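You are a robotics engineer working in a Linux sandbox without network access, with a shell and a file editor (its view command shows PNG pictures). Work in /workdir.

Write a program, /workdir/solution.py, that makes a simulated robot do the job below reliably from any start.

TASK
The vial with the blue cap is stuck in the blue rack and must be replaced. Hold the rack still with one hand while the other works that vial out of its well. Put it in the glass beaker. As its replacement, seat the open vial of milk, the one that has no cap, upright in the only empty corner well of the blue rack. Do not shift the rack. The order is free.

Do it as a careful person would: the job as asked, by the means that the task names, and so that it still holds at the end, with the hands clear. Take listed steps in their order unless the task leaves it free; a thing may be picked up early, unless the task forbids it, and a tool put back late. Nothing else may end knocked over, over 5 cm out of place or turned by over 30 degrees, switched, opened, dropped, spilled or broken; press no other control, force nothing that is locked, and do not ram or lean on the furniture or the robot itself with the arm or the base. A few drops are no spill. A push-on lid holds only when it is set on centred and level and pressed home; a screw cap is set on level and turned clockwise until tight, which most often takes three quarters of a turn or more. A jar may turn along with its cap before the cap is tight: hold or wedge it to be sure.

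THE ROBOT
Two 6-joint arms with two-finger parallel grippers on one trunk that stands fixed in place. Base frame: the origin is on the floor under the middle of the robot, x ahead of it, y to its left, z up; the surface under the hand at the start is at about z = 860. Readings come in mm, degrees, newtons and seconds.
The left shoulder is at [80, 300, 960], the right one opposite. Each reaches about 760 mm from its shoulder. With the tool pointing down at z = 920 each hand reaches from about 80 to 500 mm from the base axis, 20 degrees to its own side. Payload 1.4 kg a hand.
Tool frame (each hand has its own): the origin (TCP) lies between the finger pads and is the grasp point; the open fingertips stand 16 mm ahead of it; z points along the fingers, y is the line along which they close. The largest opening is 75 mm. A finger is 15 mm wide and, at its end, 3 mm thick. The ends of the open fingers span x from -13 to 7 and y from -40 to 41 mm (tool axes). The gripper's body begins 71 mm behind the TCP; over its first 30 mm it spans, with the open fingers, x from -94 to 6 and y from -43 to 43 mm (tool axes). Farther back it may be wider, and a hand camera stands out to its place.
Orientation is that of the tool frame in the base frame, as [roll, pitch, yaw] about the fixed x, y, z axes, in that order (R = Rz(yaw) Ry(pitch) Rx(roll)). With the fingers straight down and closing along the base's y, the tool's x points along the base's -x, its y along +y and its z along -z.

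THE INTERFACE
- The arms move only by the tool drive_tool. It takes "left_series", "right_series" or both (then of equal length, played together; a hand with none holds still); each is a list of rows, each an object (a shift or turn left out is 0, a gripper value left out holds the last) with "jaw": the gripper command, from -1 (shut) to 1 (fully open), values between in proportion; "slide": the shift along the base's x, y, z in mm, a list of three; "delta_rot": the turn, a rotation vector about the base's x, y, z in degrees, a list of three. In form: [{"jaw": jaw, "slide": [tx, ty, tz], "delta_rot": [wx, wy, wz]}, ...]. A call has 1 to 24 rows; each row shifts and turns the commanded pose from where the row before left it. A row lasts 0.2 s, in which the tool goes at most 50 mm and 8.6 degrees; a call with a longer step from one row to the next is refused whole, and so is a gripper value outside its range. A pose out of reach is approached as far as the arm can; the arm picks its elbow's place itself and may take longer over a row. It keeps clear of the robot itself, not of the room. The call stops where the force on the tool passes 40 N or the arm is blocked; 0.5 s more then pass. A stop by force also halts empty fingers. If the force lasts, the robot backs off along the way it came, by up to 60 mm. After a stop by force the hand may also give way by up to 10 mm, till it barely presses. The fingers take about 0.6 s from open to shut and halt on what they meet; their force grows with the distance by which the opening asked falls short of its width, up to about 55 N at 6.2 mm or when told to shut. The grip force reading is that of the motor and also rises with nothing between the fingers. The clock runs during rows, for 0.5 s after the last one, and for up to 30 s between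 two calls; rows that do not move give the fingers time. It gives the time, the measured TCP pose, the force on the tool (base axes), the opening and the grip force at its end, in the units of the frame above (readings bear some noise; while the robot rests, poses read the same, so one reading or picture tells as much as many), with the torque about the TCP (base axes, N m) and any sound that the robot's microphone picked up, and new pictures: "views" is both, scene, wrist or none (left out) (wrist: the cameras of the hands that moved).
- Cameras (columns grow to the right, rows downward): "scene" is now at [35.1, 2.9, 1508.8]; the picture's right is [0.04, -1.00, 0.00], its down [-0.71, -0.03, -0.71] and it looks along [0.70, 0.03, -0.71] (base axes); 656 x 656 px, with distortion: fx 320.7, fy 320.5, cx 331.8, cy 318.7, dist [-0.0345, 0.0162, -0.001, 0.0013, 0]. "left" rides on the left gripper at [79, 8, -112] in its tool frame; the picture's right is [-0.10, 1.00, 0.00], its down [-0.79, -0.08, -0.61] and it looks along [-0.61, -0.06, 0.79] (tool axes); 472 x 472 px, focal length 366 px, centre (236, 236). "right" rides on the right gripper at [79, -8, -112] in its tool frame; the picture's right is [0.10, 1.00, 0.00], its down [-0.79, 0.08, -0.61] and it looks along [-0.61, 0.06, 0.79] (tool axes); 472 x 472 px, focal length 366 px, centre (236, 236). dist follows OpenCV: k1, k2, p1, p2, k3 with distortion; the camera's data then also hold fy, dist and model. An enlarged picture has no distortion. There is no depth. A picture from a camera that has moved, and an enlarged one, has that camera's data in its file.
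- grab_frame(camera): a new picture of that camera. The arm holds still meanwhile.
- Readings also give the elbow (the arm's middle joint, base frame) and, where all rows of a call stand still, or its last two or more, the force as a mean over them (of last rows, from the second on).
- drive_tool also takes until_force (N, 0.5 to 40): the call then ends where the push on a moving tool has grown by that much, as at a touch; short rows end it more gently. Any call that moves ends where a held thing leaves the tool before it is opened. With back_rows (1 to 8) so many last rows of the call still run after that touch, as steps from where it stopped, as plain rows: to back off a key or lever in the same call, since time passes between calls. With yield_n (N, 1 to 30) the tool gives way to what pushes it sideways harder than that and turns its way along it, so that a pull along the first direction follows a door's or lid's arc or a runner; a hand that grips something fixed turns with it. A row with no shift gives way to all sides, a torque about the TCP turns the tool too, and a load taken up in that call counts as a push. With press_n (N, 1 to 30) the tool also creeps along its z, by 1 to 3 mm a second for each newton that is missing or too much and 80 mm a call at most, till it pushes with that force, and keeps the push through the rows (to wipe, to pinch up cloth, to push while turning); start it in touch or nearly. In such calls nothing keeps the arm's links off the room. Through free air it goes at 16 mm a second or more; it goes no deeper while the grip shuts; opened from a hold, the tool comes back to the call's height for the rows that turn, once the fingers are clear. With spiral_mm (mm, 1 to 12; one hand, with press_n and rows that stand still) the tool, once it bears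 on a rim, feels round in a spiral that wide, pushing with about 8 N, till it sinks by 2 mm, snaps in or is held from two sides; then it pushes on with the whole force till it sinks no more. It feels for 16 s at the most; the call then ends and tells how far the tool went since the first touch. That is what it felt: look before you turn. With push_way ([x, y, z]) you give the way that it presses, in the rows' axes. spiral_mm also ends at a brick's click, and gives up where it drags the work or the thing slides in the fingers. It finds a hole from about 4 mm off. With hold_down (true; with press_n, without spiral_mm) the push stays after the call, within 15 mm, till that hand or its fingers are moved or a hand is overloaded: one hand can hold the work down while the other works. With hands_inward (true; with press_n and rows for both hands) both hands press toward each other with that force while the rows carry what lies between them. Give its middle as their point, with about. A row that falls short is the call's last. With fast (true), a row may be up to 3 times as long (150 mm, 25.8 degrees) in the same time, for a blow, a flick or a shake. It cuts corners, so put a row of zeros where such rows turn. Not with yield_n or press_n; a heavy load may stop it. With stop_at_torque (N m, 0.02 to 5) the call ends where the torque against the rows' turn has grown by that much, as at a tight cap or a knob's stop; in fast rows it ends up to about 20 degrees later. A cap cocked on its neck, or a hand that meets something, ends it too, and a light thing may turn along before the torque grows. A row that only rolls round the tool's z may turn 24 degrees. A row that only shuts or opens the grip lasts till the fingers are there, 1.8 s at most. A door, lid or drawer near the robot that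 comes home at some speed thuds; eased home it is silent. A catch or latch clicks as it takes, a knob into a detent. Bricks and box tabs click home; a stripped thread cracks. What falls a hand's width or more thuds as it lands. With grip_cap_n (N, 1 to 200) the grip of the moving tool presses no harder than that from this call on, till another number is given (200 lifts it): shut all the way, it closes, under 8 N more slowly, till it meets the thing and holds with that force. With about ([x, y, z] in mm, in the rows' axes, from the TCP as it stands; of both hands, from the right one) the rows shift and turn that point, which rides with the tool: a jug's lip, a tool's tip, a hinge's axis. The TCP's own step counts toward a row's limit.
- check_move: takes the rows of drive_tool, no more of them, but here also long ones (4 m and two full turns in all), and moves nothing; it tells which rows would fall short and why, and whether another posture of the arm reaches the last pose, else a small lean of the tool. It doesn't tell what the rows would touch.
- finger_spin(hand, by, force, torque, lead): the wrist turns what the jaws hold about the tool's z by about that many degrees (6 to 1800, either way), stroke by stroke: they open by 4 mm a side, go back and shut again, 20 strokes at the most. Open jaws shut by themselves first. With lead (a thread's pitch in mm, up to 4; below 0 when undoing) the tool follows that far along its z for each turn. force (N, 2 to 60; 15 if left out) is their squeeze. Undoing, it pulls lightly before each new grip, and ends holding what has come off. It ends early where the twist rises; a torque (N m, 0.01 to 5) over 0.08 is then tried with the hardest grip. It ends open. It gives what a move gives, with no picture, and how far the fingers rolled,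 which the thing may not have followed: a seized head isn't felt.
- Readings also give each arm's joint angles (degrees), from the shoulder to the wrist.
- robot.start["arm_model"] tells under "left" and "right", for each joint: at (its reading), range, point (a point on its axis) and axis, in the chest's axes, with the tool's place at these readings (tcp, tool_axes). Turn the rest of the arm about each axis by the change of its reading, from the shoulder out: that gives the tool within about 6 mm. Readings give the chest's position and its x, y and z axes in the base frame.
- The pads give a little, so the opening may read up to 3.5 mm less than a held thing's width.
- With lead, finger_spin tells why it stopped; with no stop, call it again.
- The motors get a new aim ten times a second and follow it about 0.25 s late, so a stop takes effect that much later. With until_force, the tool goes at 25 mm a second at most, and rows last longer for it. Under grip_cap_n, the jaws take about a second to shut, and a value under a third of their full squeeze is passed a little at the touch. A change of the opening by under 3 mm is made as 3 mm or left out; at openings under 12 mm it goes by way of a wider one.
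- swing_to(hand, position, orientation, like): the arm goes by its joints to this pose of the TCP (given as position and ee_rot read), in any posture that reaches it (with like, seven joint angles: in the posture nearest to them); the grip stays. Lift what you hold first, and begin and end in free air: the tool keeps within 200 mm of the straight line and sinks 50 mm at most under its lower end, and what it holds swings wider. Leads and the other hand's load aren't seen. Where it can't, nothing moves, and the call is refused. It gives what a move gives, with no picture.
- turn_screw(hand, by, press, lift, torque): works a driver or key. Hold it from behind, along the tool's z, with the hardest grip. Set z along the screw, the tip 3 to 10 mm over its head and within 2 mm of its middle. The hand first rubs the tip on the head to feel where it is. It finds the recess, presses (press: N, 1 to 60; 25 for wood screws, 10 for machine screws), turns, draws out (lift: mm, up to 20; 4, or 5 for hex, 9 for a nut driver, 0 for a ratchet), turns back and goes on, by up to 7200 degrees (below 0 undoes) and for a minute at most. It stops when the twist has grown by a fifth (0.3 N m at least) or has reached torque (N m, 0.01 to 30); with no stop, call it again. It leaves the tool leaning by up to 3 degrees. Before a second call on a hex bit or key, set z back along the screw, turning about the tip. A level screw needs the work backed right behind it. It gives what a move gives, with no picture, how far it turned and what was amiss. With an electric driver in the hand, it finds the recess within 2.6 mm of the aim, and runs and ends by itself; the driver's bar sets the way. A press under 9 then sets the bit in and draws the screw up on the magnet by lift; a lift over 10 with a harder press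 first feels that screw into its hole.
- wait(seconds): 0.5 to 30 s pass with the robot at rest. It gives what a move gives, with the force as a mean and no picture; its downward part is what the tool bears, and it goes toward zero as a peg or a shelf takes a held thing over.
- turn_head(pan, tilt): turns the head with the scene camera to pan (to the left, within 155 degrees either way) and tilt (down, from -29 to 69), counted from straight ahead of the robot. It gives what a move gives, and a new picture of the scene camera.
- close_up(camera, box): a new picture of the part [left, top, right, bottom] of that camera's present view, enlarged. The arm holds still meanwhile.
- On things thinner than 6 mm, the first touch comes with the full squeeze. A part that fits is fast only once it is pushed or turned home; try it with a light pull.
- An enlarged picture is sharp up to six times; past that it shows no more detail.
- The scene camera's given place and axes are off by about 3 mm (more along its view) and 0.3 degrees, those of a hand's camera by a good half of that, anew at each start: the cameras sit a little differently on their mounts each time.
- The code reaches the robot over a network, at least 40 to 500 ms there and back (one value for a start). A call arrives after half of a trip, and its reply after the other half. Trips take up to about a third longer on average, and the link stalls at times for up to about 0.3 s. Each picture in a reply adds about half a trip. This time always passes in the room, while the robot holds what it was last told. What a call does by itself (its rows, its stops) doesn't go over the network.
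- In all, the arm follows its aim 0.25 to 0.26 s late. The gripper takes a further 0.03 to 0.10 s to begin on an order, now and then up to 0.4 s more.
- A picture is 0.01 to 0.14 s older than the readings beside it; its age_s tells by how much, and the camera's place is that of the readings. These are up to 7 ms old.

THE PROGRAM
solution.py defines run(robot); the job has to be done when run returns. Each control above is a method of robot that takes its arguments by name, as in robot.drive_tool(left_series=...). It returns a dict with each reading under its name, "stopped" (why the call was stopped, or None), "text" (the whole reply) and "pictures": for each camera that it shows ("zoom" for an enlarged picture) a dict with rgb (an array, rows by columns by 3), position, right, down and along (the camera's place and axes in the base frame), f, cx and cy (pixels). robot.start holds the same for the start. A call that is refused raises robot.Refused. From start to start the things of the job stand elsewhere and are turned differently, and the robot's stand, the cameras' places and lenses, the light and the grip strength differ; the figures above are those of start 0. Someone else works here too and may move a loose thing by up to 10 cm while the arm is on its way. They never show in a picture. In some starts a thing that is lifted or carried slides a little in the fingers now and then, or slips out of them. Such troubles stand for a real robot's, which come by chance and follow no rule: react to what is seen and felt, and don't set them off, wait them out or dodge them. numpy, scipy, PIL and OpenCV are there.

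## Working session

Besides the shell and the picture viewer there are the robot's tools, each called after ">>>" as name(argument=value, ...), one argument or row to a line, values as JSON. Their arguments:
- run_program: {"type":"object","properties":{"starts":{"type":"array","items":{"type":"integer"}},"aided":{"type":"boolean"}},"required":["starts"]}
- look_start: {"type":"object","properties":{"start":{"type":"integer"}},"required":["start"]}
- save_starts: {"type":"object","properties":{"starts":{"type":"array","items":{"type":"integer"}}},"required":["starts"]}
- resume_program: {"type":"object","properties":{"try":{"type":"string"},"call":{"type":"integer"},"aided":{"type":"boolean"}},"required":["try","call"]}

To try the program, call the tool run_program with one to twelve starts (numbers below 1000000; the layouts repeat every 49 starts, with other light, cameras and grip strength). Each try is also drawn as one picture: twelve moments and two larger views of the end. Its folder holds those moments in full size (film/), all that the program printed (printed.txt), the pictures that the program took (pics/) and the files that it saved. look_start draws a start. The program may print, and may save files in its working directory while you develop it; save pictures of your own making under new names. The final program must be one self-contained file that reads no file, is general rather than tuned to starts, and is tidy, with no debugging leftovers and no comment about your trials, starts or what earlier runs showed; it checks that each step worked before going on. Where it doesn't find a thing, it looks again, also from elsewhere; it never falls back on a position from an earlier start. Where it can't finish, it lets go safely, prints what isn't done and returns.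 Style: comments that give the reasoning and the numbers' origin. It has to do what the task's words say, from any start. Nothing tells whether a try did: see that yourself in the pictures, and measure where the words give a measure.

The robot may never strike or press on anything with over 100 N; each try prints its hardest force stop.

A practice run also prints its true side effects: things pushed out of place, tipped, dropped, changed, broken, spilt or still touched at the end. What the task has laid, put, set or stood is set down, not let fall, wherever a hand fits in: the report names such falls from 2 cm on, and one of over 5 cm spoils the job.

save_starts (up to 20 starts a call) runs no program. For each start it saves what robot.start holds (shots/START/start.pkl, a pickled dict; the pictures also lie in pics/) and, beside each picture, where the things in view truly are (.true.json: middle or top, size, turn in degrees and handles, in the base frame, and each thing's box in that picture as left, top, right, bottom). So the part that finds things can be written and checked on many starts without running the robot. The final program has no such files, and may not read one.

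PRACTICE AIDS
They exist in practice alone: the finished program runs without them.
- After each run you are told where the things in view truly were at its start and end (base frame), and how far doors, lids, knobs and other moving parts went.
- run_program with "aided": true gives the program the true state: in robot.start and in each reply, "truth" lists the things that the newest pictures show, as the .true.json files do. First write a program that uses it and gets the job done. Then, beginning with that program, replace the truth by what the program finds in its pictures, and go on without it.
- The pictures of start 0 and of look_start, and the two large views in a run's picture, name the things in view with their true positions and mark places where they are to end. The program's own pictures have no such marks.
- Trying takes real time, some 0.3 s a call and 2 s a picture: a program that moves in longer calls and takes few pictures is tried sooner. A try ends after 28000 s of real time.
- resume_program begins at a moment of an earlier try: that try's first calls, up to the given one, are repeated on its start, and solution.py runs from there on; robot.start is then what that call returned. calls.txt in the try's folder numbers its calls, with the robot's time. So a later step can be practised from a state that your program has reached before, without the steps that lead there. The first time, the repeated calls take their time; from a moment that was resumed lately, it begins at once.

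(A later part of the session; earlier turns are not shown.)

>>> run_program(
  starts=[10,3,15,17,25,38,40,8],
  aided=true,
)

```text
start 10: the program ran to its end; ended at 307 s after 169 calls; force stops 0; side effects: none; picture: runs/020_start10/film.png
truly, at the start (base frame, mm): sample rack middle [542.0, 160.0, 903.0], turned 180.0 degrees; lab beaker middle [527.0, -261.0, 907.0], turned -175.0 degrees; spare vial middle [548.0, -54.0, 898.0], turned -30.0 degrees; vial cap middle [519.0, 229.0, 958.0], turned -90.0 degrees; sample vial middle [381.0, 91.0, 923.0], turned -90.0 degrees; vial cap middle [381.0, 91.0, 958.0], turned -90.0 degrees; vial cap middle [427.0, 91.0, 958.0], turned -90.0 degrees; vial cap middle [473.0, 91.0, 958.0], turned -90.0 degrees; middle bench drawer middle [552.0, 650.0, 718.0], slid to 0.0 (shut 0.0, open 360.0); right bay front latch middle [692.0, 525.0, 984.0], turned to 90.0 degrees (shut 0.0, open 90.0); vial cap middle [519.0, 91.0, 958.0], turned -90.0 degrees; count button middle [728.0, 345.0, 932.0], slid to -0.0 (shut 0.0, open 3.0); sample vial middle [703.0, 229.0, 923.0], turned -90.0 degrees; vial cap middle [565.0, 91.0, 958.0], turned -90.0 degrees; vial cap middle [703.0, 229.0, 958.0], turned -90.0 degrees; right bench drawer middle [552.0, -63.0, 718.0], slid to 0.0 (shut 0.0, open 360.0)
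truly, at the end (base frame, mm): sample rack middle [542.0, 160.0, 903.0], turned 180.0 degrees; lab beaker middle [530.0, -263.0, 907.0], turned -173.0 degrees; spare vial middle [380.0, 229.0, 923.0], turned -13.0 degrees; tray 5 rack front left well top [381.0, 229.0, 885.0], turned 180.0 degrees; vial cap middle [528.0, -264.0, 937.0], turned -151.0 degrees; vial cap middle [381.0, 91.0, 958.0], turned -90.0 degrees; right bay front latch middle [692.0, 525.0, 984.0], turned to 90.0 degrees (shut 0.0, open 90.0); vial cap middle [427.0, 91.0, 958.0], turned -90.0 degrees; sample vial middle [381.0, 91.0, 923.0], turned -90.0 degrees; sample vial middle [427.0, 91.0, 923.0], turned -90.0 degrees; vial cap middle [473.0, 91.0, 958.0], turned -90.0 degrees; sample vial middle [473.0, 91.0, 923.0], turned -90.0 degrees
truly, parts that move: middle bench drawer slides from 0 (shut) to 360 (open) mm: 0 at the start, 0 to 0 on the way, 0 at the end; right bay front latch turns from 0 (shut) to 90 (open) degrees: 90 at the start, 90 to 90 on the way, 90 at the end; count button slides from 0 (shut) to 3 (open) mm: -0 at the start, -0 to -0 on the way, -0 at the end; right bench drawer slides from 0 (shut) to 360 (open) mm: 0 at the start, 0 to 0 on the way, 0 at the end; mixer switch turns from 0 (shut) to 60 (open) degrees: 0 at the start, 0 to 0 on the way, 0 at the end; mixer cup slides from 0 (shut) to 4 (open) mm: -0 at the start, -0 to -0 on the way, -0 at the end
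10> plan_routes L t48 a5 b80 s+0/+0 f0 c8 > R t32 a4 b82 s+0/+0 f16 c24
10> plan_hold c67 [0. 0.] t65.0
75> plan_routes R t32 a4 b82 s+0/+0 f16 c24
!! 107 beaker moved [ 3. -2.  0.]
119> plan_routes L t54 a6 b68 s+10/+0 f16 c22
Done: both vials are seen in their places.

start 3: the program ran to its end; ended at 224 s after 123 calls; force stops 0; side effects: none; picture: runs/020_start3/film.png
truly, at the start (base frame, mm): sample rack middle [564.0, 126.0, 903.0], turned -1.0 degrees; spare vial middle [585.0, 56.0, 923.0], turned 89.0 degrees; lab beaker middle [618.0, -194.0, 907.0], turned -138.0 degrees; spare vial middle [520.0, -160.0, 898.0], turned 135.0 degrees; tray 5 rack front left well top [723.0, 53.0, 885.0], turned -1.0 degrees; sample vial middle [405.0, 199.0, 923.0], turned 89.0 degrees; sample vial middle [451.0, 198.0, 923.0], turned 89.0 degrees; vial cap middle [405.0, 199.0, 958.0], turned 89.0 degrees; vial cap middle [451.0, 198.0, 958.0], turned 89.0 degrees; sample vial middle [497.0, 197.0, 923.0], turned 89.0 degrees; vial cap middle [497.0, 197.0, 958.0], turned 89.0 degrees; vial cap middle [543.0, 196.0, 958.0], turned 89.0 degrees; vial cap middle [589.0, 194.0, 958.0], turned 89.0 degrees; sample vial middle [401.0, 61.0, 923.0], turned 89.0 degrees; vial cap middle [401.0, 61.0, 958.0], turned 89.0 degrees; vial cap middle [635.0, 193.0, 958.0], turned 89.0 degrees
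truly, at the end (base frame, mm): sample rack middle [564.0, 126.0, 903.0], turned -1.0 degrees; spare vial middle [621.0, -194.0, 902.0], turned 66.0 degrees; lab beaker middle [618.0, -194.0, 907.0], turned -138.0 degrees; spare vial middle [723.0, 53.0, 923.0], turned 144.0 degrees; tray 5 rack front left well top [723.0, 53.0, 885.0], turned -1.0 degrees; vial cap middle [405.0, 199.0, 958.0], turned 89.0 degrees; sample vial middle [405.0, 199.0, 923.0], turned 89.0 degrees; vial cap middle [451.0, 198.0, 958.0], turned 89.0 degrees; sample vial middle [451.0, 198.0, 923.0], turned 89.0 degrees; vial cap middle [497.0, 196.0, 958.0], turned 89.0 degrees; sample vial middle [497.0, 196.0, 923.0], turned 89.0 degrees; vial cap middle [543.0, 195.0, 958.0], turned 89.0 degrees; right bay front latch middle [692.0, 575.0, 984.0], turned to 90.0 degrees (shut 0.0, open 90.0); vial cap middle [589.0, 194.0, 958.0], turned 89.0 degrees; vial cap middle [402.0, 61.0, 958.0], turned 89.0 degrees; vial cap middle [621.0, -194.0, 937.0], turned 66.0 degrees
truly, parts that move: right bench drawer slides from 0 (shut) to 360 (open) mm: 0 at the start, 0 to 0 on the way, 0 at the end; mixer switch turns from 0 (shut) to 60 (open) degrees: 0 at the start, 0 to 0 on the way, 0 at the end; right bay front latch turns from 0 (shut) to 90 (open) degrees: 90 at the start, 90 to 90 on the way, 90 at the end; mixer cup slides from 0 (shut) to 4 (open) mm: -0 at the start, -0 to -0 on the way, -0 at the end
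10> plan_routes R t52 a6 b80 s+0/+0 f16 c55
10> plan_hold c54 [92. 46.] t68.0
10> plan_hold c26 [138.  -0.] t40.0
74> plan_routes R t74 a11 b72 s+0/+0 f9 c80
Done: both vials are seen in their places.

start 15: the program ran to its end; ended at 126 s after 64 calls; force stops 0; side effects: rack tray5 tipped; milk tipped; milk tipped; milk tipped; milk/cap tipped; milk tipped; picture: runs/020_start15/film.png
truly, at the start (base frame, mm): sample rack middle [583.0, 106.0, 903.0], turned 75.0 degrees; lab beaker middle [713.0, -282.0, 907.0], turned 159.0 degrees; spare vial middle [517.0, -240.0, 898.0], turned -160.0 degrees; sample vial middle [558.0, 279.0, 923.0], turned 165.0 degrees; sample vial middle [546.0, 235.0, 923.0], turned 165.0 degrees; vial cap middle [558.0, 279.0, 958.0], turned 165.0 degrees; vial cap middle [546.0, 235.0, 958.0], turned 165.0 degrees; sample vial middle [534.0, 191.0, 923.0], turned 165.0 degrees; vial cap middle [534.0, 191.0, 958.0], turned 165.0 degrees; sample vial middle [522.0, 146.0, 923.0], turned 165.0 degrees; vial cap middle [522.0, 146.0, 958.0], turned 165.0 degrees; sample vial middle [510.0, 102.0, 923.0], turned 165.0 degrees; vial cap middle [510.0, 102.0, 958.0], turned 165.0 degrees; sample vial middle [498.0, 57.0, 923.0], turned 165.0 degrees; vial cap middle [498.0, 57.0, 958.0], turned 165.0 degrees; sample vial middle [475.0, -32.0, 923.0], turned 165.0 degrees
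truly, at the end (base frame, mm): sample rack middle [302.0, 256.0, 80.0], turned 60.0 degrees; spare vial middle [55.0, 368.0, 17.0], turned 171.0 degrees; lab beaker middle [713.0, -282.0, 907.0], turned 159.0 degrees; spare vial middle [517.0, -240.0, 898.0], turned -160.0 degrees
truly, parts that move: right bench drawer slides from 0 (shut) to 360 (open) mm: 0 at the start, 0 to 0 on the way, 0 at the end; mixer switch turns from 0 (shut) to 60 (open) degrees: 0 at the start, 0 to 0 on the way, 0 at the end; mixer cup slides from 0 (shut) to 4 (open) mm: -0 at the start, -0 to -0 on the way, -0 at the end; count button slides from 0 (shut) to 3 (open) mm: -0 at the start, -0 to -0 on the way, -0 at the end
10> plan_routes L t46 a5 b81 s+0/-10 f0 c47 > R t56 a6 b79 s+0/+0 f18 c53
10> plan_hold c26 [-138.    0.] t44.0
!! 38 heard: pop
!! 39 rack moved [ 2. -1.  0.] 0.0
!! 39 STOPPED stopped in row 8 (left hand): the arm was blocked; the commanded pose is now the measured one
!! 39 heard: snap
!! 42 rack moved [2. 0. 0.] 0.0
!! 43 rack moved [-28.   9.   0.] 0.0
Setback: the left hand was stopped: stopped in row 8 (left hand): the arm was blocked; the commanded pose is now the measured one.
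!! 44 rack moved [-41.  13.   0.] 1.0
!! 45 rack moved [-78.  17.   0.] 7.0
!! 46 rack moved [-108.   49.  -12.] 15.0
!! 46 heard: pop
!! 47 rack moved [-108.   48.  -12.] 15.0
!! 47 heard: pop
!! 48 rack moved [-280.  150. -823.] -15.0
!! 48 heard: pop, thud, thud, thud, thud
!! 49 rack moved [-281.  150. -823.] -15.0
Setback: the blue rack with its one empty corner well was not found.
Traceback (most recent call last):
  File "<string>", line 93, in run
  File "/workdir/src/5_job.py", line 453, in run
  File "/workdir/src/5_job.py", line 441, in work
  File "/workdir/src/5_job.py", line 427, in attempt
  File "/workdir/src/5_job.py", line 425, in <lambda>
  File "/workdir/src/5_job.py", line 405, in advance
  File "/workdir/src/5_job.py", line 392, in take
TypeError: argument of type 'NoneType' is not iterable

start 17: the program ran to its end; ended at 405 s after 214 calls; force stops 0; side effects: none; picture: runs/020_start17/film.png
truly, at the start (base frame, mm): sample rack middle [566.0, 186.0, 903.0], turned -169.0 degrees; lab beaker middle [640.0, -20.0, 907.0], turned -88.0 degrees; spare vial middle [436.0, -10.0, 898.0], turned -99.0 degrees; vial cap middle [530.0, 249.0, 958.0], turned -79.0 degrees; sample vial middle [421.0, 88.0, 923.0], turned -79.0 degrees; vial cap middle [421.0, 88.0, 958.0], turned -79.0 degrees; vial cap middle [466.0, 96.0, 958.0], turned -79.0 degrees; vial cap middle [511.0, 105.0, 958.0], turned -79.0 degrees; vial cap middle [557.0, 114.0, 958.0], turned -79.0 degrees; vial cap middle [711.0, 284.0, 958.0], turned -79.0 degrees; right bay front latch middle [692.0, 575.0, 984.0], turned to 90.0 degrees (shut 0.0, open 90.0); mixer switch middle [698.0, -90.0, 896.0], turned to 0.0 degrees (shut 0.0, open 60.0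); right bench drawer middle [552.0, -13.0, 718.0], slid to 0.0 (shut 0.0, open 360.0); vial cap middle [602.0, 123.0, 958.0], turned -79.0 degrees; middle bench drawer middle [552.0, 700.0, 718.0], slid to 0.0 (shut 0.0, open 360.0); vortex mixer plug middle [778.0, -318.0, 935.0], turned 180.0 degrees
truly, at the end (base frame, mm): sample rack middle [566.0, 186.0, 903.0], turned -169.0 degrees; lab beaker middle [640.0, -22.0, 907.0], turned -88.0 degrees; spare vial middle [396.0, 223.0, 923.0], turned -62.0 degrees; tray 5 rack front left well top [395.0, 223.0, 885.0], turned -169.0 degrees; right bay front latch middle [692.0, 575.0, 984.0], turned to 90.0 degrees (shut 0.0, open 90.0); vial cap middle [421.0, 88.0, 958.0], turned -79.0 degrees; vial cap middle [466.0, 96.0, 958.0], turned -79.0 degrees; sample vial middle [421.0, 88.0, 923.0], turned -79.0 degrees; vial cap middle [511.0, 105.0, 958.0], turned -79.0 degrees; sample vial middle [466.0, 96.0, 923.0], turned -79.0 degrees
truly, parts that move: right bay front latch turns from 0 (shut) to 90 (open) degrees: 90 at the start, 90 to 90 on the way, 90 at the end; mixer switch turns from 0 (shut) to 60 (open) degrees: 0 at the start, 0 to 0 on the way, 0 at the end; right bench drawer slides from 0 (shut) to 360 (open) mm: 0 at the start, 0 to 0 on the way, 0 at the end; middle bench drawer slides from 0 (shut) to 360 (open) mm: 0 at the start, 0 to 0 on the way, 0 at the end; count button slides from 0 (shut) to 3 (open) mm: -0 at the start, -0 to -0 on the way, -0 at the end; mixer cup slides from 0 (shut) to 4 (open) mm: -0 at the start, -0 to -0 on the way, -0 at the end
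10> plan_routes L t59 a6 b79 s+0/+10 f18 c65
10> plan_hold c55 [-46.  -0.] t62.0
Setback: the beaker is not where it was.
55> plan_routes L t55 a10 b80 s+0/+10 f18 c55
Setback: the beaker is not where it was.
64> plan_routes L t55 a10 b80 s+0/+10 f18 c56
Setback: the beaker is not where it was.
73> plan_routes L t55 a10 b80 s+0/+10 f18 c55
Setback: the beaker is not where it was.
82> plan_routes L t55 a9 b80 s+0/+10 f18 c56
Setback: the beaker is not where it was.
91> plan_routes L t55 a10 b80 s+0/+0 f0 c0 > R t52 a6 b80 s+0/+0 f16 c50
120> plan_routes R t52 a6 b80 s+0/+0 f16 c50
166> plan_routes L t36 a4 b70 s-10/+0 f16 c15
Done: both vials are seen in their places.

start 25: the program ran to its end; ended at 467 s after 260 calls; force stops 0; side effects: rack tray5 was pushed out of place; picture: runs/020_start25/film.png
truly, at the start (base frame, mm): sample rack middle [604.0, 93.0, 903.0], turned 89.0 degrees; lab beaker middle [652.0, -223.0, 907.0], turned -31.0 degrees; spare vial middle [555.0, -259.0, 898.0], turned 3.0 degrees; sample vial middle [538.0, 255.0, 923.0], turned 179.0 degrees; vial cap middle [538.0, 255.0, 958.0], turned 179.0 degrees; sample vial middle [537.0, 209.0, 923.0], turned 179.0 degrees; vial cap middle [537.0, 209.0, 958.0], turned 179.0 degrees; sample vial middle [536.0, 163.0, 923.0], turned 179.0 degrees; vial cap middle [536.0, 163.0, 958.0], turned 179.0 degrees; sample vial middle [535.0, 117.0, 923.0], turned 179.0 degrees; vial cap middle [535.0, 117.0, 958.0], turned 179.0 degrees; sample vial middle [535.0, 71.0, 923.0], turned 179.0 degrees; sample vial middle [532.0, -67.0, 923.0], turned 179.0 degrees; vial cap middle [535.0, 71.0, 958.0], turned 179.0 degrees; vial cap middle [532.0, -67.0, 958.0], turned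 179.0 degrees; sample vial middle [534.0, 25.0, 923.0], turned 179.0 degrees
truly, at the end (base frame, mm): sample rack middle [560.0, 119.0, 903.0], turned 99.0 degrees; lab beaker middle [652.0, -224.0, 907.0], turned -31.0 degrees; spare vial middle [602.0, 287.0, 923.0], turned 57.0 degrees; vial cap middle [465.0, 268.0, 958.0], turned -171.0 degrees; sample vial middle [465.0, 268.0, 923.0], turned -171.0 degrees; vial cap middle [472.0, 222.0, 958.0], turned -171.0 degrees; sample vial middle [472.0, 222.0, 923.0], turned -171.0 degrees; vial cap middle [479.0, 176.0, 958.0], turned -170.0 degrees; sample vial middle [479.0, 176.0, 923.0], turned -170.0 degrees; vial cap middle [487.0, 129.0, 958.0], turned -173.0 degrees; sample vial middle [487.0, 129.0, 923.0], turned -173.0 degrees; right bay front latch middle [742.0, 525.0, 984.0], turned to 90.0 degrees (shut 0.0, open 90.0)
truly, parts that move: right bench drawer slides from 0 (shut) to 360 (open) mm: 0 at the start, 0 to 0 on the way, 0 at the end; mixer switch turns from 0 (shut) to 60 (open) degrees: 0 at the start, 0 to 0 on the way, 0 at the end; right bay front latch turns from 0 (shut) to 90 (open) degrees: 90 at the start, 90 to 90 on the way, 90 at the end; mixer cup slides from 0 (shut) to 4 (open) mm: -0 at the start, -0 to -0 on the way, -0 at the end; count button slides from 0 (shut) to 3 (open) mm: -0 at the start, -0 to -0 on the way, -0 at the end
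10> plan_routes L t48 a9 b80 s+10/+10 f0 c69 > R t48 a5 b80 s+0/+0 f16 c41
10> plan_hold c28 [-138.   -0.] t48.0
Setback: the fingers missed the blue-capped vial.
!! 38 rack moved [-13.   4.   0.] 2.0
!! 39 rack moved [-44.  26.   0.] 10.0
46> plan_routes L t54 a6 b80 s-30/+0 f0 c34 > R t48 a5 b80 s+0/+0 f16 c41
46> plan_hold c27 [-138.    0.] t48.0
114> plan_routes R t48 a5 b80 s+0/+0 f16 c41
164> plan_routes R t40 a5 b65 s+0/+0 f0 c1 > L t52 a6 b68 s+0/-10 f16 c31
211> plan_routes L t52 a6 b68 s+0/-10 f16 c31
Not done: the rack has shifted by 86 mm.

start 38: the program ran to its end; ended at 448 s after 242 calls; force stops 0; side effects: none; picture: runs/020_start38/film.png
truly, at the start (base frame, mm): sample rack middle [540.0, 205.0, 902.0], turned -91.0 degrees; lab beaker middle [674.0, -58.0, 907.0], turned -33.0 degrees; spare vial middle [558.0, -163.0, 898.0], turned -10.0 degrees; vial cap middle [470.0, 183.0, 957.0], turned -1.0 degrees; sample vial middle [610.0, 273.0, 923.0], turned -1.0 degrees; sample vial middle [611.0, 319.0, 923.0], turned -1.0 degrees; sample vial middle [609.0, 227.0, 923.0], turned -1.0 degrees; vial cap middle [610.0, 273.0, 958.0], turned -1.0 degrees; vial cap middle [610.0, 319.0, 958.0], turned -1.0 degrees; sample vial middle [611.0, 365.0, 923.0], turned -1.0 degrees; vial cap middle [609.0, 227.0, 958.0], turned -1.0 degrees; vial cap middle [611.0, 365.0, 958.0], turned -1.0 degrees; sample vial middle [608.0, 181.0, 923.0], turned -1.0 degrees; vial cap middle [608.0, 181.0, 958.0], turned -1.0 degrees; sample vial middle [608.0, 135.0, 923.0], turned -1.0 degrees; vial cap middle [608.0, 135.0, 958.0], turned -1.0 degrees
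truly, at the end (base frame, mm): sample rack middle [540.0, 205.0, 902.0], turned -91.0 degrees; lab beaker middle [674.0, -58.0, 907.0], turned -33.0 degrees; spare vial middle [467.0, 45.0, 922.0], turned 16.0 degrees; vial cap middle [473.0, 367.0, 957.0], turned -1.0 degrees; sample vial middle [473.0, 367.0, 922.0], turned -1.0 degrees; vial cap middle [611.0, 365.0, 958.0], turned -1.0 degrees; vial cap middle [470.0, 183.0, 957.0], turned -1.0 degrees; sample vial middle [611.0, 365.0, 923.0], turned -1.0 degrees; vial cap middle [610.0, 319.0, 958.0], turned -1.0 degrees; sample vial middle [611.0, 319.0, 923.0], turned -1.0 degrees; vial cap middle [610.0, 273.0, 958.0], turned -1.0 degrees; sample vial middle [610.0, 273.0, 923.0], turned -1.0 degrees; vial cap middle [609.0, 227.0, 958.0], turned -1.0 degrees; sample vial middle [609.0, 227.0, 923.0], turned -1.0 degrees
truly, parts that move: right bench drawer slides from 0 (shut) to 360 (open) mm: 0 at the start, 0 to 0 on the way, 0 at the end; mixer switch turns from 0 (shut) to 60 (open) degrees: 0 at the start, 0 to 0 on the way, 0 at the end; mixer cup slides from 0 (shut) to 4 (open) mm: -0 at the start, -0 to -0 on the way, -0 at the end
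Setback: the beaker was not found.
Setback: the beaker was not found.
Setback: the beaker was not found.
Setback: the beaker was not found.
Setback: the beaker was not found.
Setback: the beaker was not found.
Setback: the beaker was not found.
Setback: the beaker was not found.
178> plan_routes R t48 a5 b68 s+0/+0 f16 c13
Not done: the blue-capped vial is not in the beaker.

start 40: the program ran to its end; ended at 257 s after 120 calls; force stops 0; side effects: none; picture: runs/020_start40/film.png
truly, at the start (base frame, mm): sample rack middle [547.0, 125.0, 903.0], turned 2.0 degrees; lab beaker middle [720.0, -290.0, 907.0], turned 65.0 degrees; spare vial middle [417.0, -145.0, 898.0], turned 44.0 degrees; tray 5 rack front left well top [710.0, 62.0, 885.0], turned 2.0 degrees; sample vial middle [384.0, 188.0, 923.0], turned 92.0 degrees; vial cap middle [384.0, 188.0, 958.0], turned 92.0 degrees; vial cap middle [430.0, 190.0, 958.0], turned 92.0 degrees; vial cap middle [476.0, 191.0, 958.0], turned 92.0 degrees; vial cap middle [521.0, 193.0, 958.0], turned 92.0 degrees; vial cap middle [567.0, 195.0, 958.0], turned 92.0 degrees; vial cap middle [613.0, 196.0, 958.0], turned 92.0 degrees; sample vial middle [389.0, 50.0, 923.0], turned 92.0 degrees; vial cap middle [389.0, 50.0, 958.0], turned 92.0 degrees; right bench drawer middle [552.0, -113.0, 718.0], slid to 0.0 (shut 0.0, open 360.0); vial cap middle [659.0, 198.0, 958.0], turned 92.0 degrees; vial cap middle [573.0, 57.0, 958.0], turned 92.0 degrees
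truly, at the end (base frame, mm): sample rack middle [547.0, 125.0, 903.0], turned 2.0 degrees; lab beaker middle [720.0, -290.0, 907.0], turned 65.0 degrees; spare vial middle [712.0, 62.0, 923.0], turned 95.0 degrees; tray 5 rack front left well top [710.0, 62.0, 885.0], turned 2.0 degrees; vial cap middle [384.0, 188.0, 958.0], turned 92.0 degrees; vial cap middle [429.0, 190.0, 958.0], turned 92.0 degrees; sample vial middle [384.0, 188.0, 923.0], turned 92.0 degrees; sample vial middle [429.0, 190.0, 923.0], turned 92.0 degrees; vial cap middle [475.0, 191.0, 958.0], turned 92.0 degrees; vial cap middle [521.0, 193.0, 958.0], turned 92.0 degrees; right bay front latch middle [692.0, 475.0, 984.0], turned to 90.0 degrees (shut 0.0, open 90.0); vial cap middle [567.0, 195.0, 958.0], turned 92.0 degrees; vial cap middle [613.0, 196.0, 958.0], turned 92.0 degrees; vial cap middle [389.0, 50.0, 958.0], turned 92.0 degrees
truly, parts that move: right bench drawer slides from 0 (shut) to 360 (open) mm: 0 at the start, 0 to 0 on the way, 0 at the end; mixer switch turns from 0 (shut) to 60 (open) degrees: 0 at the start, 0 to 0 on the way, 0 at the end; right bay front latch turns from 0 (shut) to 90 (open) degrees: 90 at the start, 90 to 90 on the way, 90 at the end; count button slides from 0 (shut) to 3 (open) mm: -0 at the start, -0 to -0 on the way, -0 at the end; mixer cup slides from 0 (shut) to 4 (open) mm: -0 at the start, -0 to -0 on the way, -0 at the end; kitchen scale tare button slides from 0 (shut) to 2 (open) mm: -0 at the start, -0 to -0 on the way, -0 at the end; middle bench drawer slides from 0 (shut) to 360 (open) mm: 0 at the start, 0 to 0 on the way, 0 at the end
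10> plan_routes R t59 a6 b79 s+0/+0 f18 c66
10> plan_hold c80 [-138.   46.] t83.0
10> plan_hold c42 [-92.  -0.] t52.0
68> plan_routes L t56 a10 b75 s+0/+0 f16 c66
Done: both vials are seen in their places.

start 8: the program ran to its end; ended at 246 s after 121 calls; force stops 0; side effects: none; picture: runs/020_start8/film.png
truly, at the start (base frame, mm): sample rack middle [556.0, 228.0, 903.0], turned -25.0 degrees; lab beaker middle [619.0, -242.0, 907.0], turned -88.0 degrees; spare vial middle [506.0, -92.0, 898.0], turned -180.0 degrees; vial cap middle [438.0, 358.0, 958.0], turned 65.0 degrees; sample vial middle [438.0, 358.0, 923.0], turned 65.0 degrees; vial cap middle [381.0, 232.0, 958.0], turned 65.0 degrees; vial cap middle [480.0, 339.0, 958.0], turned 65.0 degrees; sample vial middle [381.0, 232.0, 923.0], turned 65.0 degrees; sample vial middle [480.0, 339.0, 923.0], turned 65.0 degrees; vial cap middle [522.0, 319.0, 958.0], turned 65.0 degrees; sample vial middle [522.0, 319.0, 923.0], turned 65.0 degrees; mixer switch middle [698.0, -90.0, 896.0], turned to 0.0 degrees (shut 0.0, open 60.0); right bench drawer middle [552.0, -13.0, 718.0], slid to 0.0 (shut 0.0, open 360.0); vial cap middle [564.0, 300.0, 958.0], turned 65.0 degrees; sample vial middle [564.0, 300.0, 923.0], turned 65.0 degrees; vortex mixer plug middle [778.0, -318.0, 935.0], turned 180.0 degrees
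truly, at the end (base frame, mm): sample rack middle [556.0, 228.0, 903.0], turned -25.0 degrees; lab beaker middle [619.0, -245.0, 907.0], turned -88.0 degrees; spare vial middle [674.0, 99.0, 923.0], turned -175.0 degrees; vial cap middle [438.0, 358.0, 958.0], turned 65.0 degrees; sample vial middle [438.0, 358.0, 923.0], turned 65.0 degrees; vial cap middle [480.0, 339.0, 958.0], turned 65.0 degrees; sample vial middle [480.0, 339.0, 923.0], turned 65.0 degrees; vial cap middle [381.0, 232.0, 958.0], turned 65.0 degrees; vial cap middle [522.0, 319.0, 958.0], turned 65.0 degrees; sample vial middle [381.0, 232.0, 923.0], turned 65.0 degrees; sample vial middle [522.0, 319.0, 923.0], turned 65.0 degrees; vial cap middle [564.0, 300.0, 958.0], turned 65.0 degrees; sample vial middle [564.0, 300.0, 923.0], turned 65.0 degrees; vial cap middle [606.0, 281.0, 958.0], turned 65.0 degrees; sample vial middle [606.0, 281.0, 923.0], turned 65.0 degrees; right bay front latch middle [692.0, 575.0, 984.0], turned to 90.0 degrees (shut 0.0, open 90.0)
truly, parts that move: mixer switch turns from 0 (shut) to 60 (open) degrees: 0 at the start, 0 to 0 on the way, 0 at the end; right bench drawer slides from 0 (shut) to 360 (open) mm: 0 at the start, 0 to 0 on the way, 0 at the end; right bay front latch turns from 0 (shut) to 90 (open) degrees: 90 at the start, 90 to 90 on the way, 90 at the end; mixer cup slides from 0 (shut) to 4 (open) mm: -0 at the start, -0 to -0 on the way, -0 at the end
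10> plan_routes L t44 a5 b81 s+0/+0 f0 c7 > R t48 a5 b80 s+0/+0 f16 c31
10> plan_hold c75 [-138.   46.] t83.0
10> plan_hold c27 [92.  0.] t48.0
!! 66 beaker moved [ 0. -3.  0.]
75> plan_routes L t52 a6 b64 s+0/+0 f16 c32
Done: both vials are seen in their places.
```

```bash
cd /workdir; ls; ls dev; wc -l src/*.py; ls -d tries/* 2>/dev/null | tail -15; cat dev/dbg.py; cat dev/tr.sh
```

```text
dev
pics
runs
shots
solution.py
src
start0
__pycache__
a.png
allfit.py
b.png
base.py
cal1.py
cal2.py
cal3.py
cat.py
dbg.py
ed.py
edges.json
edges.py
fits.py
kin.py
lay.py
lib.py
m1.png
m2.png
m3.png
m4.png
mont.py
neg.py
ov.py
shots.py
sol_dbg.py
src_v1
t1.py
t2.py
t3.py
t4.py
t5.py
t6.py
t7.py
tab.py
tcap.py
tglow.py
th.py
tplan.py
tr.sh
tring.py
vis.py
  174 src/1_geometry.py
  398 src/2_vision.py
  244 src/3_plan.py
  254 src/4_arm.py
  456 src/5_job.py
 1526 total
"""debug helpers: load the program's parts and log each call"""
import glob,pickle,sys
for f in sorted(glob.glob('/workdir/src/*.py')): exec(compile(open(f).read(),f,'exec'))
np.set_printoptions(precision=1,suppress=True,linewidth=220)
LOG=[];TRUTH={};JOB=[];SHOTS=[];LAST={}
_call=Link.call
def call(self,control,**kw):
    r=_call(self,control,**kw); LOG.append(control); note_truth(r)
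    for k,p in (r.get('pictures') or {}).items(): LAST['picture']=p
    if r.get('stopped'): print('!! %d STOPPED'%len(LOG),r['stopped'])
    for l in r['text'].splitlines():
        if 'sound' in l.lower() or 'heard' in l.lower(): print('!! %d'%len(LOG),l)
    return r
Link.call=call
def to_mine(c):
    w=JOB[0].world; k=TRUTH['rack0']
    if 'off' not in TRUTH: TRUTH['off']=w.rack_xy-k['centre'][:2]
    return at_height(np.array(c[:2])+TRUTH['off'],c[2])
def note_truth(r):
    T=r.get('truth',[]) or []
    for x in T:
        if x['name']=='sample rack':
            TRUTH.setdefault('rack0',x)
            if (x['centre'],x['yaw'])!=(TRUTH.get('rack',x)['centre'],TRUTH.get('rack',x)['yaw']): print('!! %d rack moved'%len(LOG),np.subtract(x['centre'],TRUTH['rack0']['centre']),x['yaw']-TRUTH['rack0']['yaw'])
            TRUTH['rack']=x
        if x['name']=='lab beaker':
            if length(np.subtract(x['centre'],TRUTH.get('beaker',x)['centre']))>2: print('!! %d beaker moved'%len(LOG),np.subtract(x['centre'],TRUTH['beaker']['centre']))
            TRUTH['beaker']=x
    if T: TRUTH['now']=T
def truths():
    if 'rack0' not in TRUTH or JOB[0].world.rack_xy is None: return ''
    o=[]
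    for x in TRUTH['now']:
        if x['name']=='spare vial': o.append('vial%s t%d'%(to_mine(x['centre'])-[0,0,38],x['tilt']))
        if x['name']=='lab beaker': o.append('beaker%s'%to_mine(x['centre'])[:2])
    return 'TRUE '+' '.join(o)
_drive=Arm.drive
def drive(self,poses,gap=None,rest=0,**o):
    try: _drive(self,poses,gap,rest,**o)
    finally:
        p,R=self.read(); r=self.link.readings; h=self.hand
        print('%3d %5.1f'%(len(LOG),r['time']),h[0].upper(),'%-9s'%caller(),self.pose()[0],('b%s'%self.held()[0] if self.load else ''),'lag',p-self.aim[0],to_rotvec(R@self.aim[1].T),'F',np.round(r[h+'_ft_force']).astype(int),'gap',r[h+'_finger_gap'],round(r[h+'_grasp_force']))
Arm.drive=drive
_learn=Arm.learn
def learn(self,view):
    b=self.error.at(self.joints()); n=_learn(self,view); a=self.error.at(self.joints())
    print('%3d   learn'%len(LOG),self.hand,n,'err',a[0],'change',a[0]-b[0],'sd',np.sqrt(np.diag(b[1])),'->',np.sqrt(np.diag(a[1]))[:3]); return n
Arm.learn=learn
def caller():
    f=sys._getframe(2)
    while '5_job' not in f.f_code.co_filename and f.f_back: f=f.f_back
    return f.f_code.co_name[:9]
def shoot(view,who,arm=None,**more):
    w=JOB[0].world; ok='rack0' in TRUTH and w.rack_xy is not None
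    SHOTS.append(dict(n=len(LOG),who=who,hand=arm and arm.hand,picture=LAST['picture'],position=view.position,axes=view.axes,pose=arm and arm.pose(),load=arm and arm.load and tuple(arm.load),
        truth=[dict(x,mine=to_mine(x['centre'])) for x in TRUTH['now'] if 'centre' in x] if ok else [],rack=(w.rack_xy,w.rack_yaw,None if w.contents is None else w.contents.copy()),standing=dict(w.standing),**more))
_view=Arm.view
def view(self):
    v=_view(self); shoot(self.corrected(v),caller(),self)
    print('%3d   view'%len(LOG),caller(),truths()); return v
Arm.view=view
_close=Job.close_up
def close_up(self,xy,radius):
    v=_close(self,xy,radius); shoot(v,'head '+sys._getframe(1).f_code.co_name); print('%3d   head'%len(LOG),truths()); return v
Job.close_up=close_up
_fit=fit_vial
def fit_vial(view,vial,bottom,frame,doubt,ld):
    r=_fit(view,vial,bottom,frame,doubt,ld); arm=min(JOB[0].arms.values(),key=lambda a:length(a.pose()[0]-view.position))
    if not SHOTS or SHOTS[-1]['n']!=len(LOG) or 'fit' not in SHOTS[-1]: shoot(view,'fit '+caller(),arm,fit=(vial,bottom,frame,doubt,ld))
    ts=[x for x in SHOTS[-1]['truth'] if x['name']=='spare vial']; R=arm.pose()[1]; H=turn(2,np.degrees(np.arctan2(R[1,2],R[0,2]))); e=''
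    if ts:
        t=min(ts,key=lambda x:length(x['mine']-r[0]-38*r[1])); e='ERR %s tilt %d'%((r[0]+38*r[1]-t['mine'])@H,t['tilt'])
    print('%3d   fit'%len(LOG),vial,r[0],'moved',(r[0]-bottom)@H,'lean',np.degrees(r[1]@H)[:2],'%.2f'%r[2],e); return r
def traced(name,fmt):
    f=globals()[name]
    def g(*a,**k):
        r=f(*a,**k); print('     ' if 'plan' not in name else '%d'%len(LOG)+'>',name,fmt(a,r)); return r
    globals()[name]=g
traced('find_beaker',lambda a,r:'%s %.2f'%r)
traced('find_cap',lambda a,r:'%s %.2f'%r)
traced('plan_hold',lambda a,r:'c%.0f %s t%s'%(r[0],a[0].to_rack(r[1]) if r[1] is not None else None,r[3]))
traced('find_milk',lambda a,r:'%s %.2f'%r)
def fmt_route(r): return ' > '.join('%s t%d a%d b%d s%+d/%+d f%d c%d'%(t.hand[0].upper(),t.grip.tilt,t.grip.ahead,t.grip.below,round(t.source_heading-bearing(t.hand,t.source.xy)) if t.source else 0,round(t.goal_heading-bearing(t.hand,t.goal.xy)),t.fall,t.cost) for t in r)
traced('plan_routes',lambda a,r:fmt_route(r[0]) if r else 'NONE')
_init=Job.__init__
def init(self,robot): _init(self,robot); JOB[:]=[self]; note_truth(robot.start)
Job.__init__=init
_run=run
def run(robot):
    import io,contextlib,traceback
    buf=io.StringIO()
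    with contextlib.redirect_stdout(buf):
        try: _run(robot)
        except Exception: traceback.print_exc(file=buf)
    open('trace.txt','w').write(buf.getvalue()); pickle.dump(SHOTS,open('shots.pkl','wb'))
    print('\n'.join(l[:150] for l in buf.getvalue().splitlines() if not (l[:3].strip().isdigit() and l[3]==' ' or l[:4]=='    ')))
#!/bin/bash
# tr.sh run from to : compact trace lines by call number
awk -v a=$2 -v b=$3 '{n=$1+0; if($1 ~ /^[0-9]+$/) cur=n; if(cur>=a && cur<=b) print}' /workdir/runs/$1/trace.txt | sed -E 's/ +/ /g; s/\[ /[/g; s/ \]/]/g; s/ sd .*//' | cut -c1-${4:-150}
```

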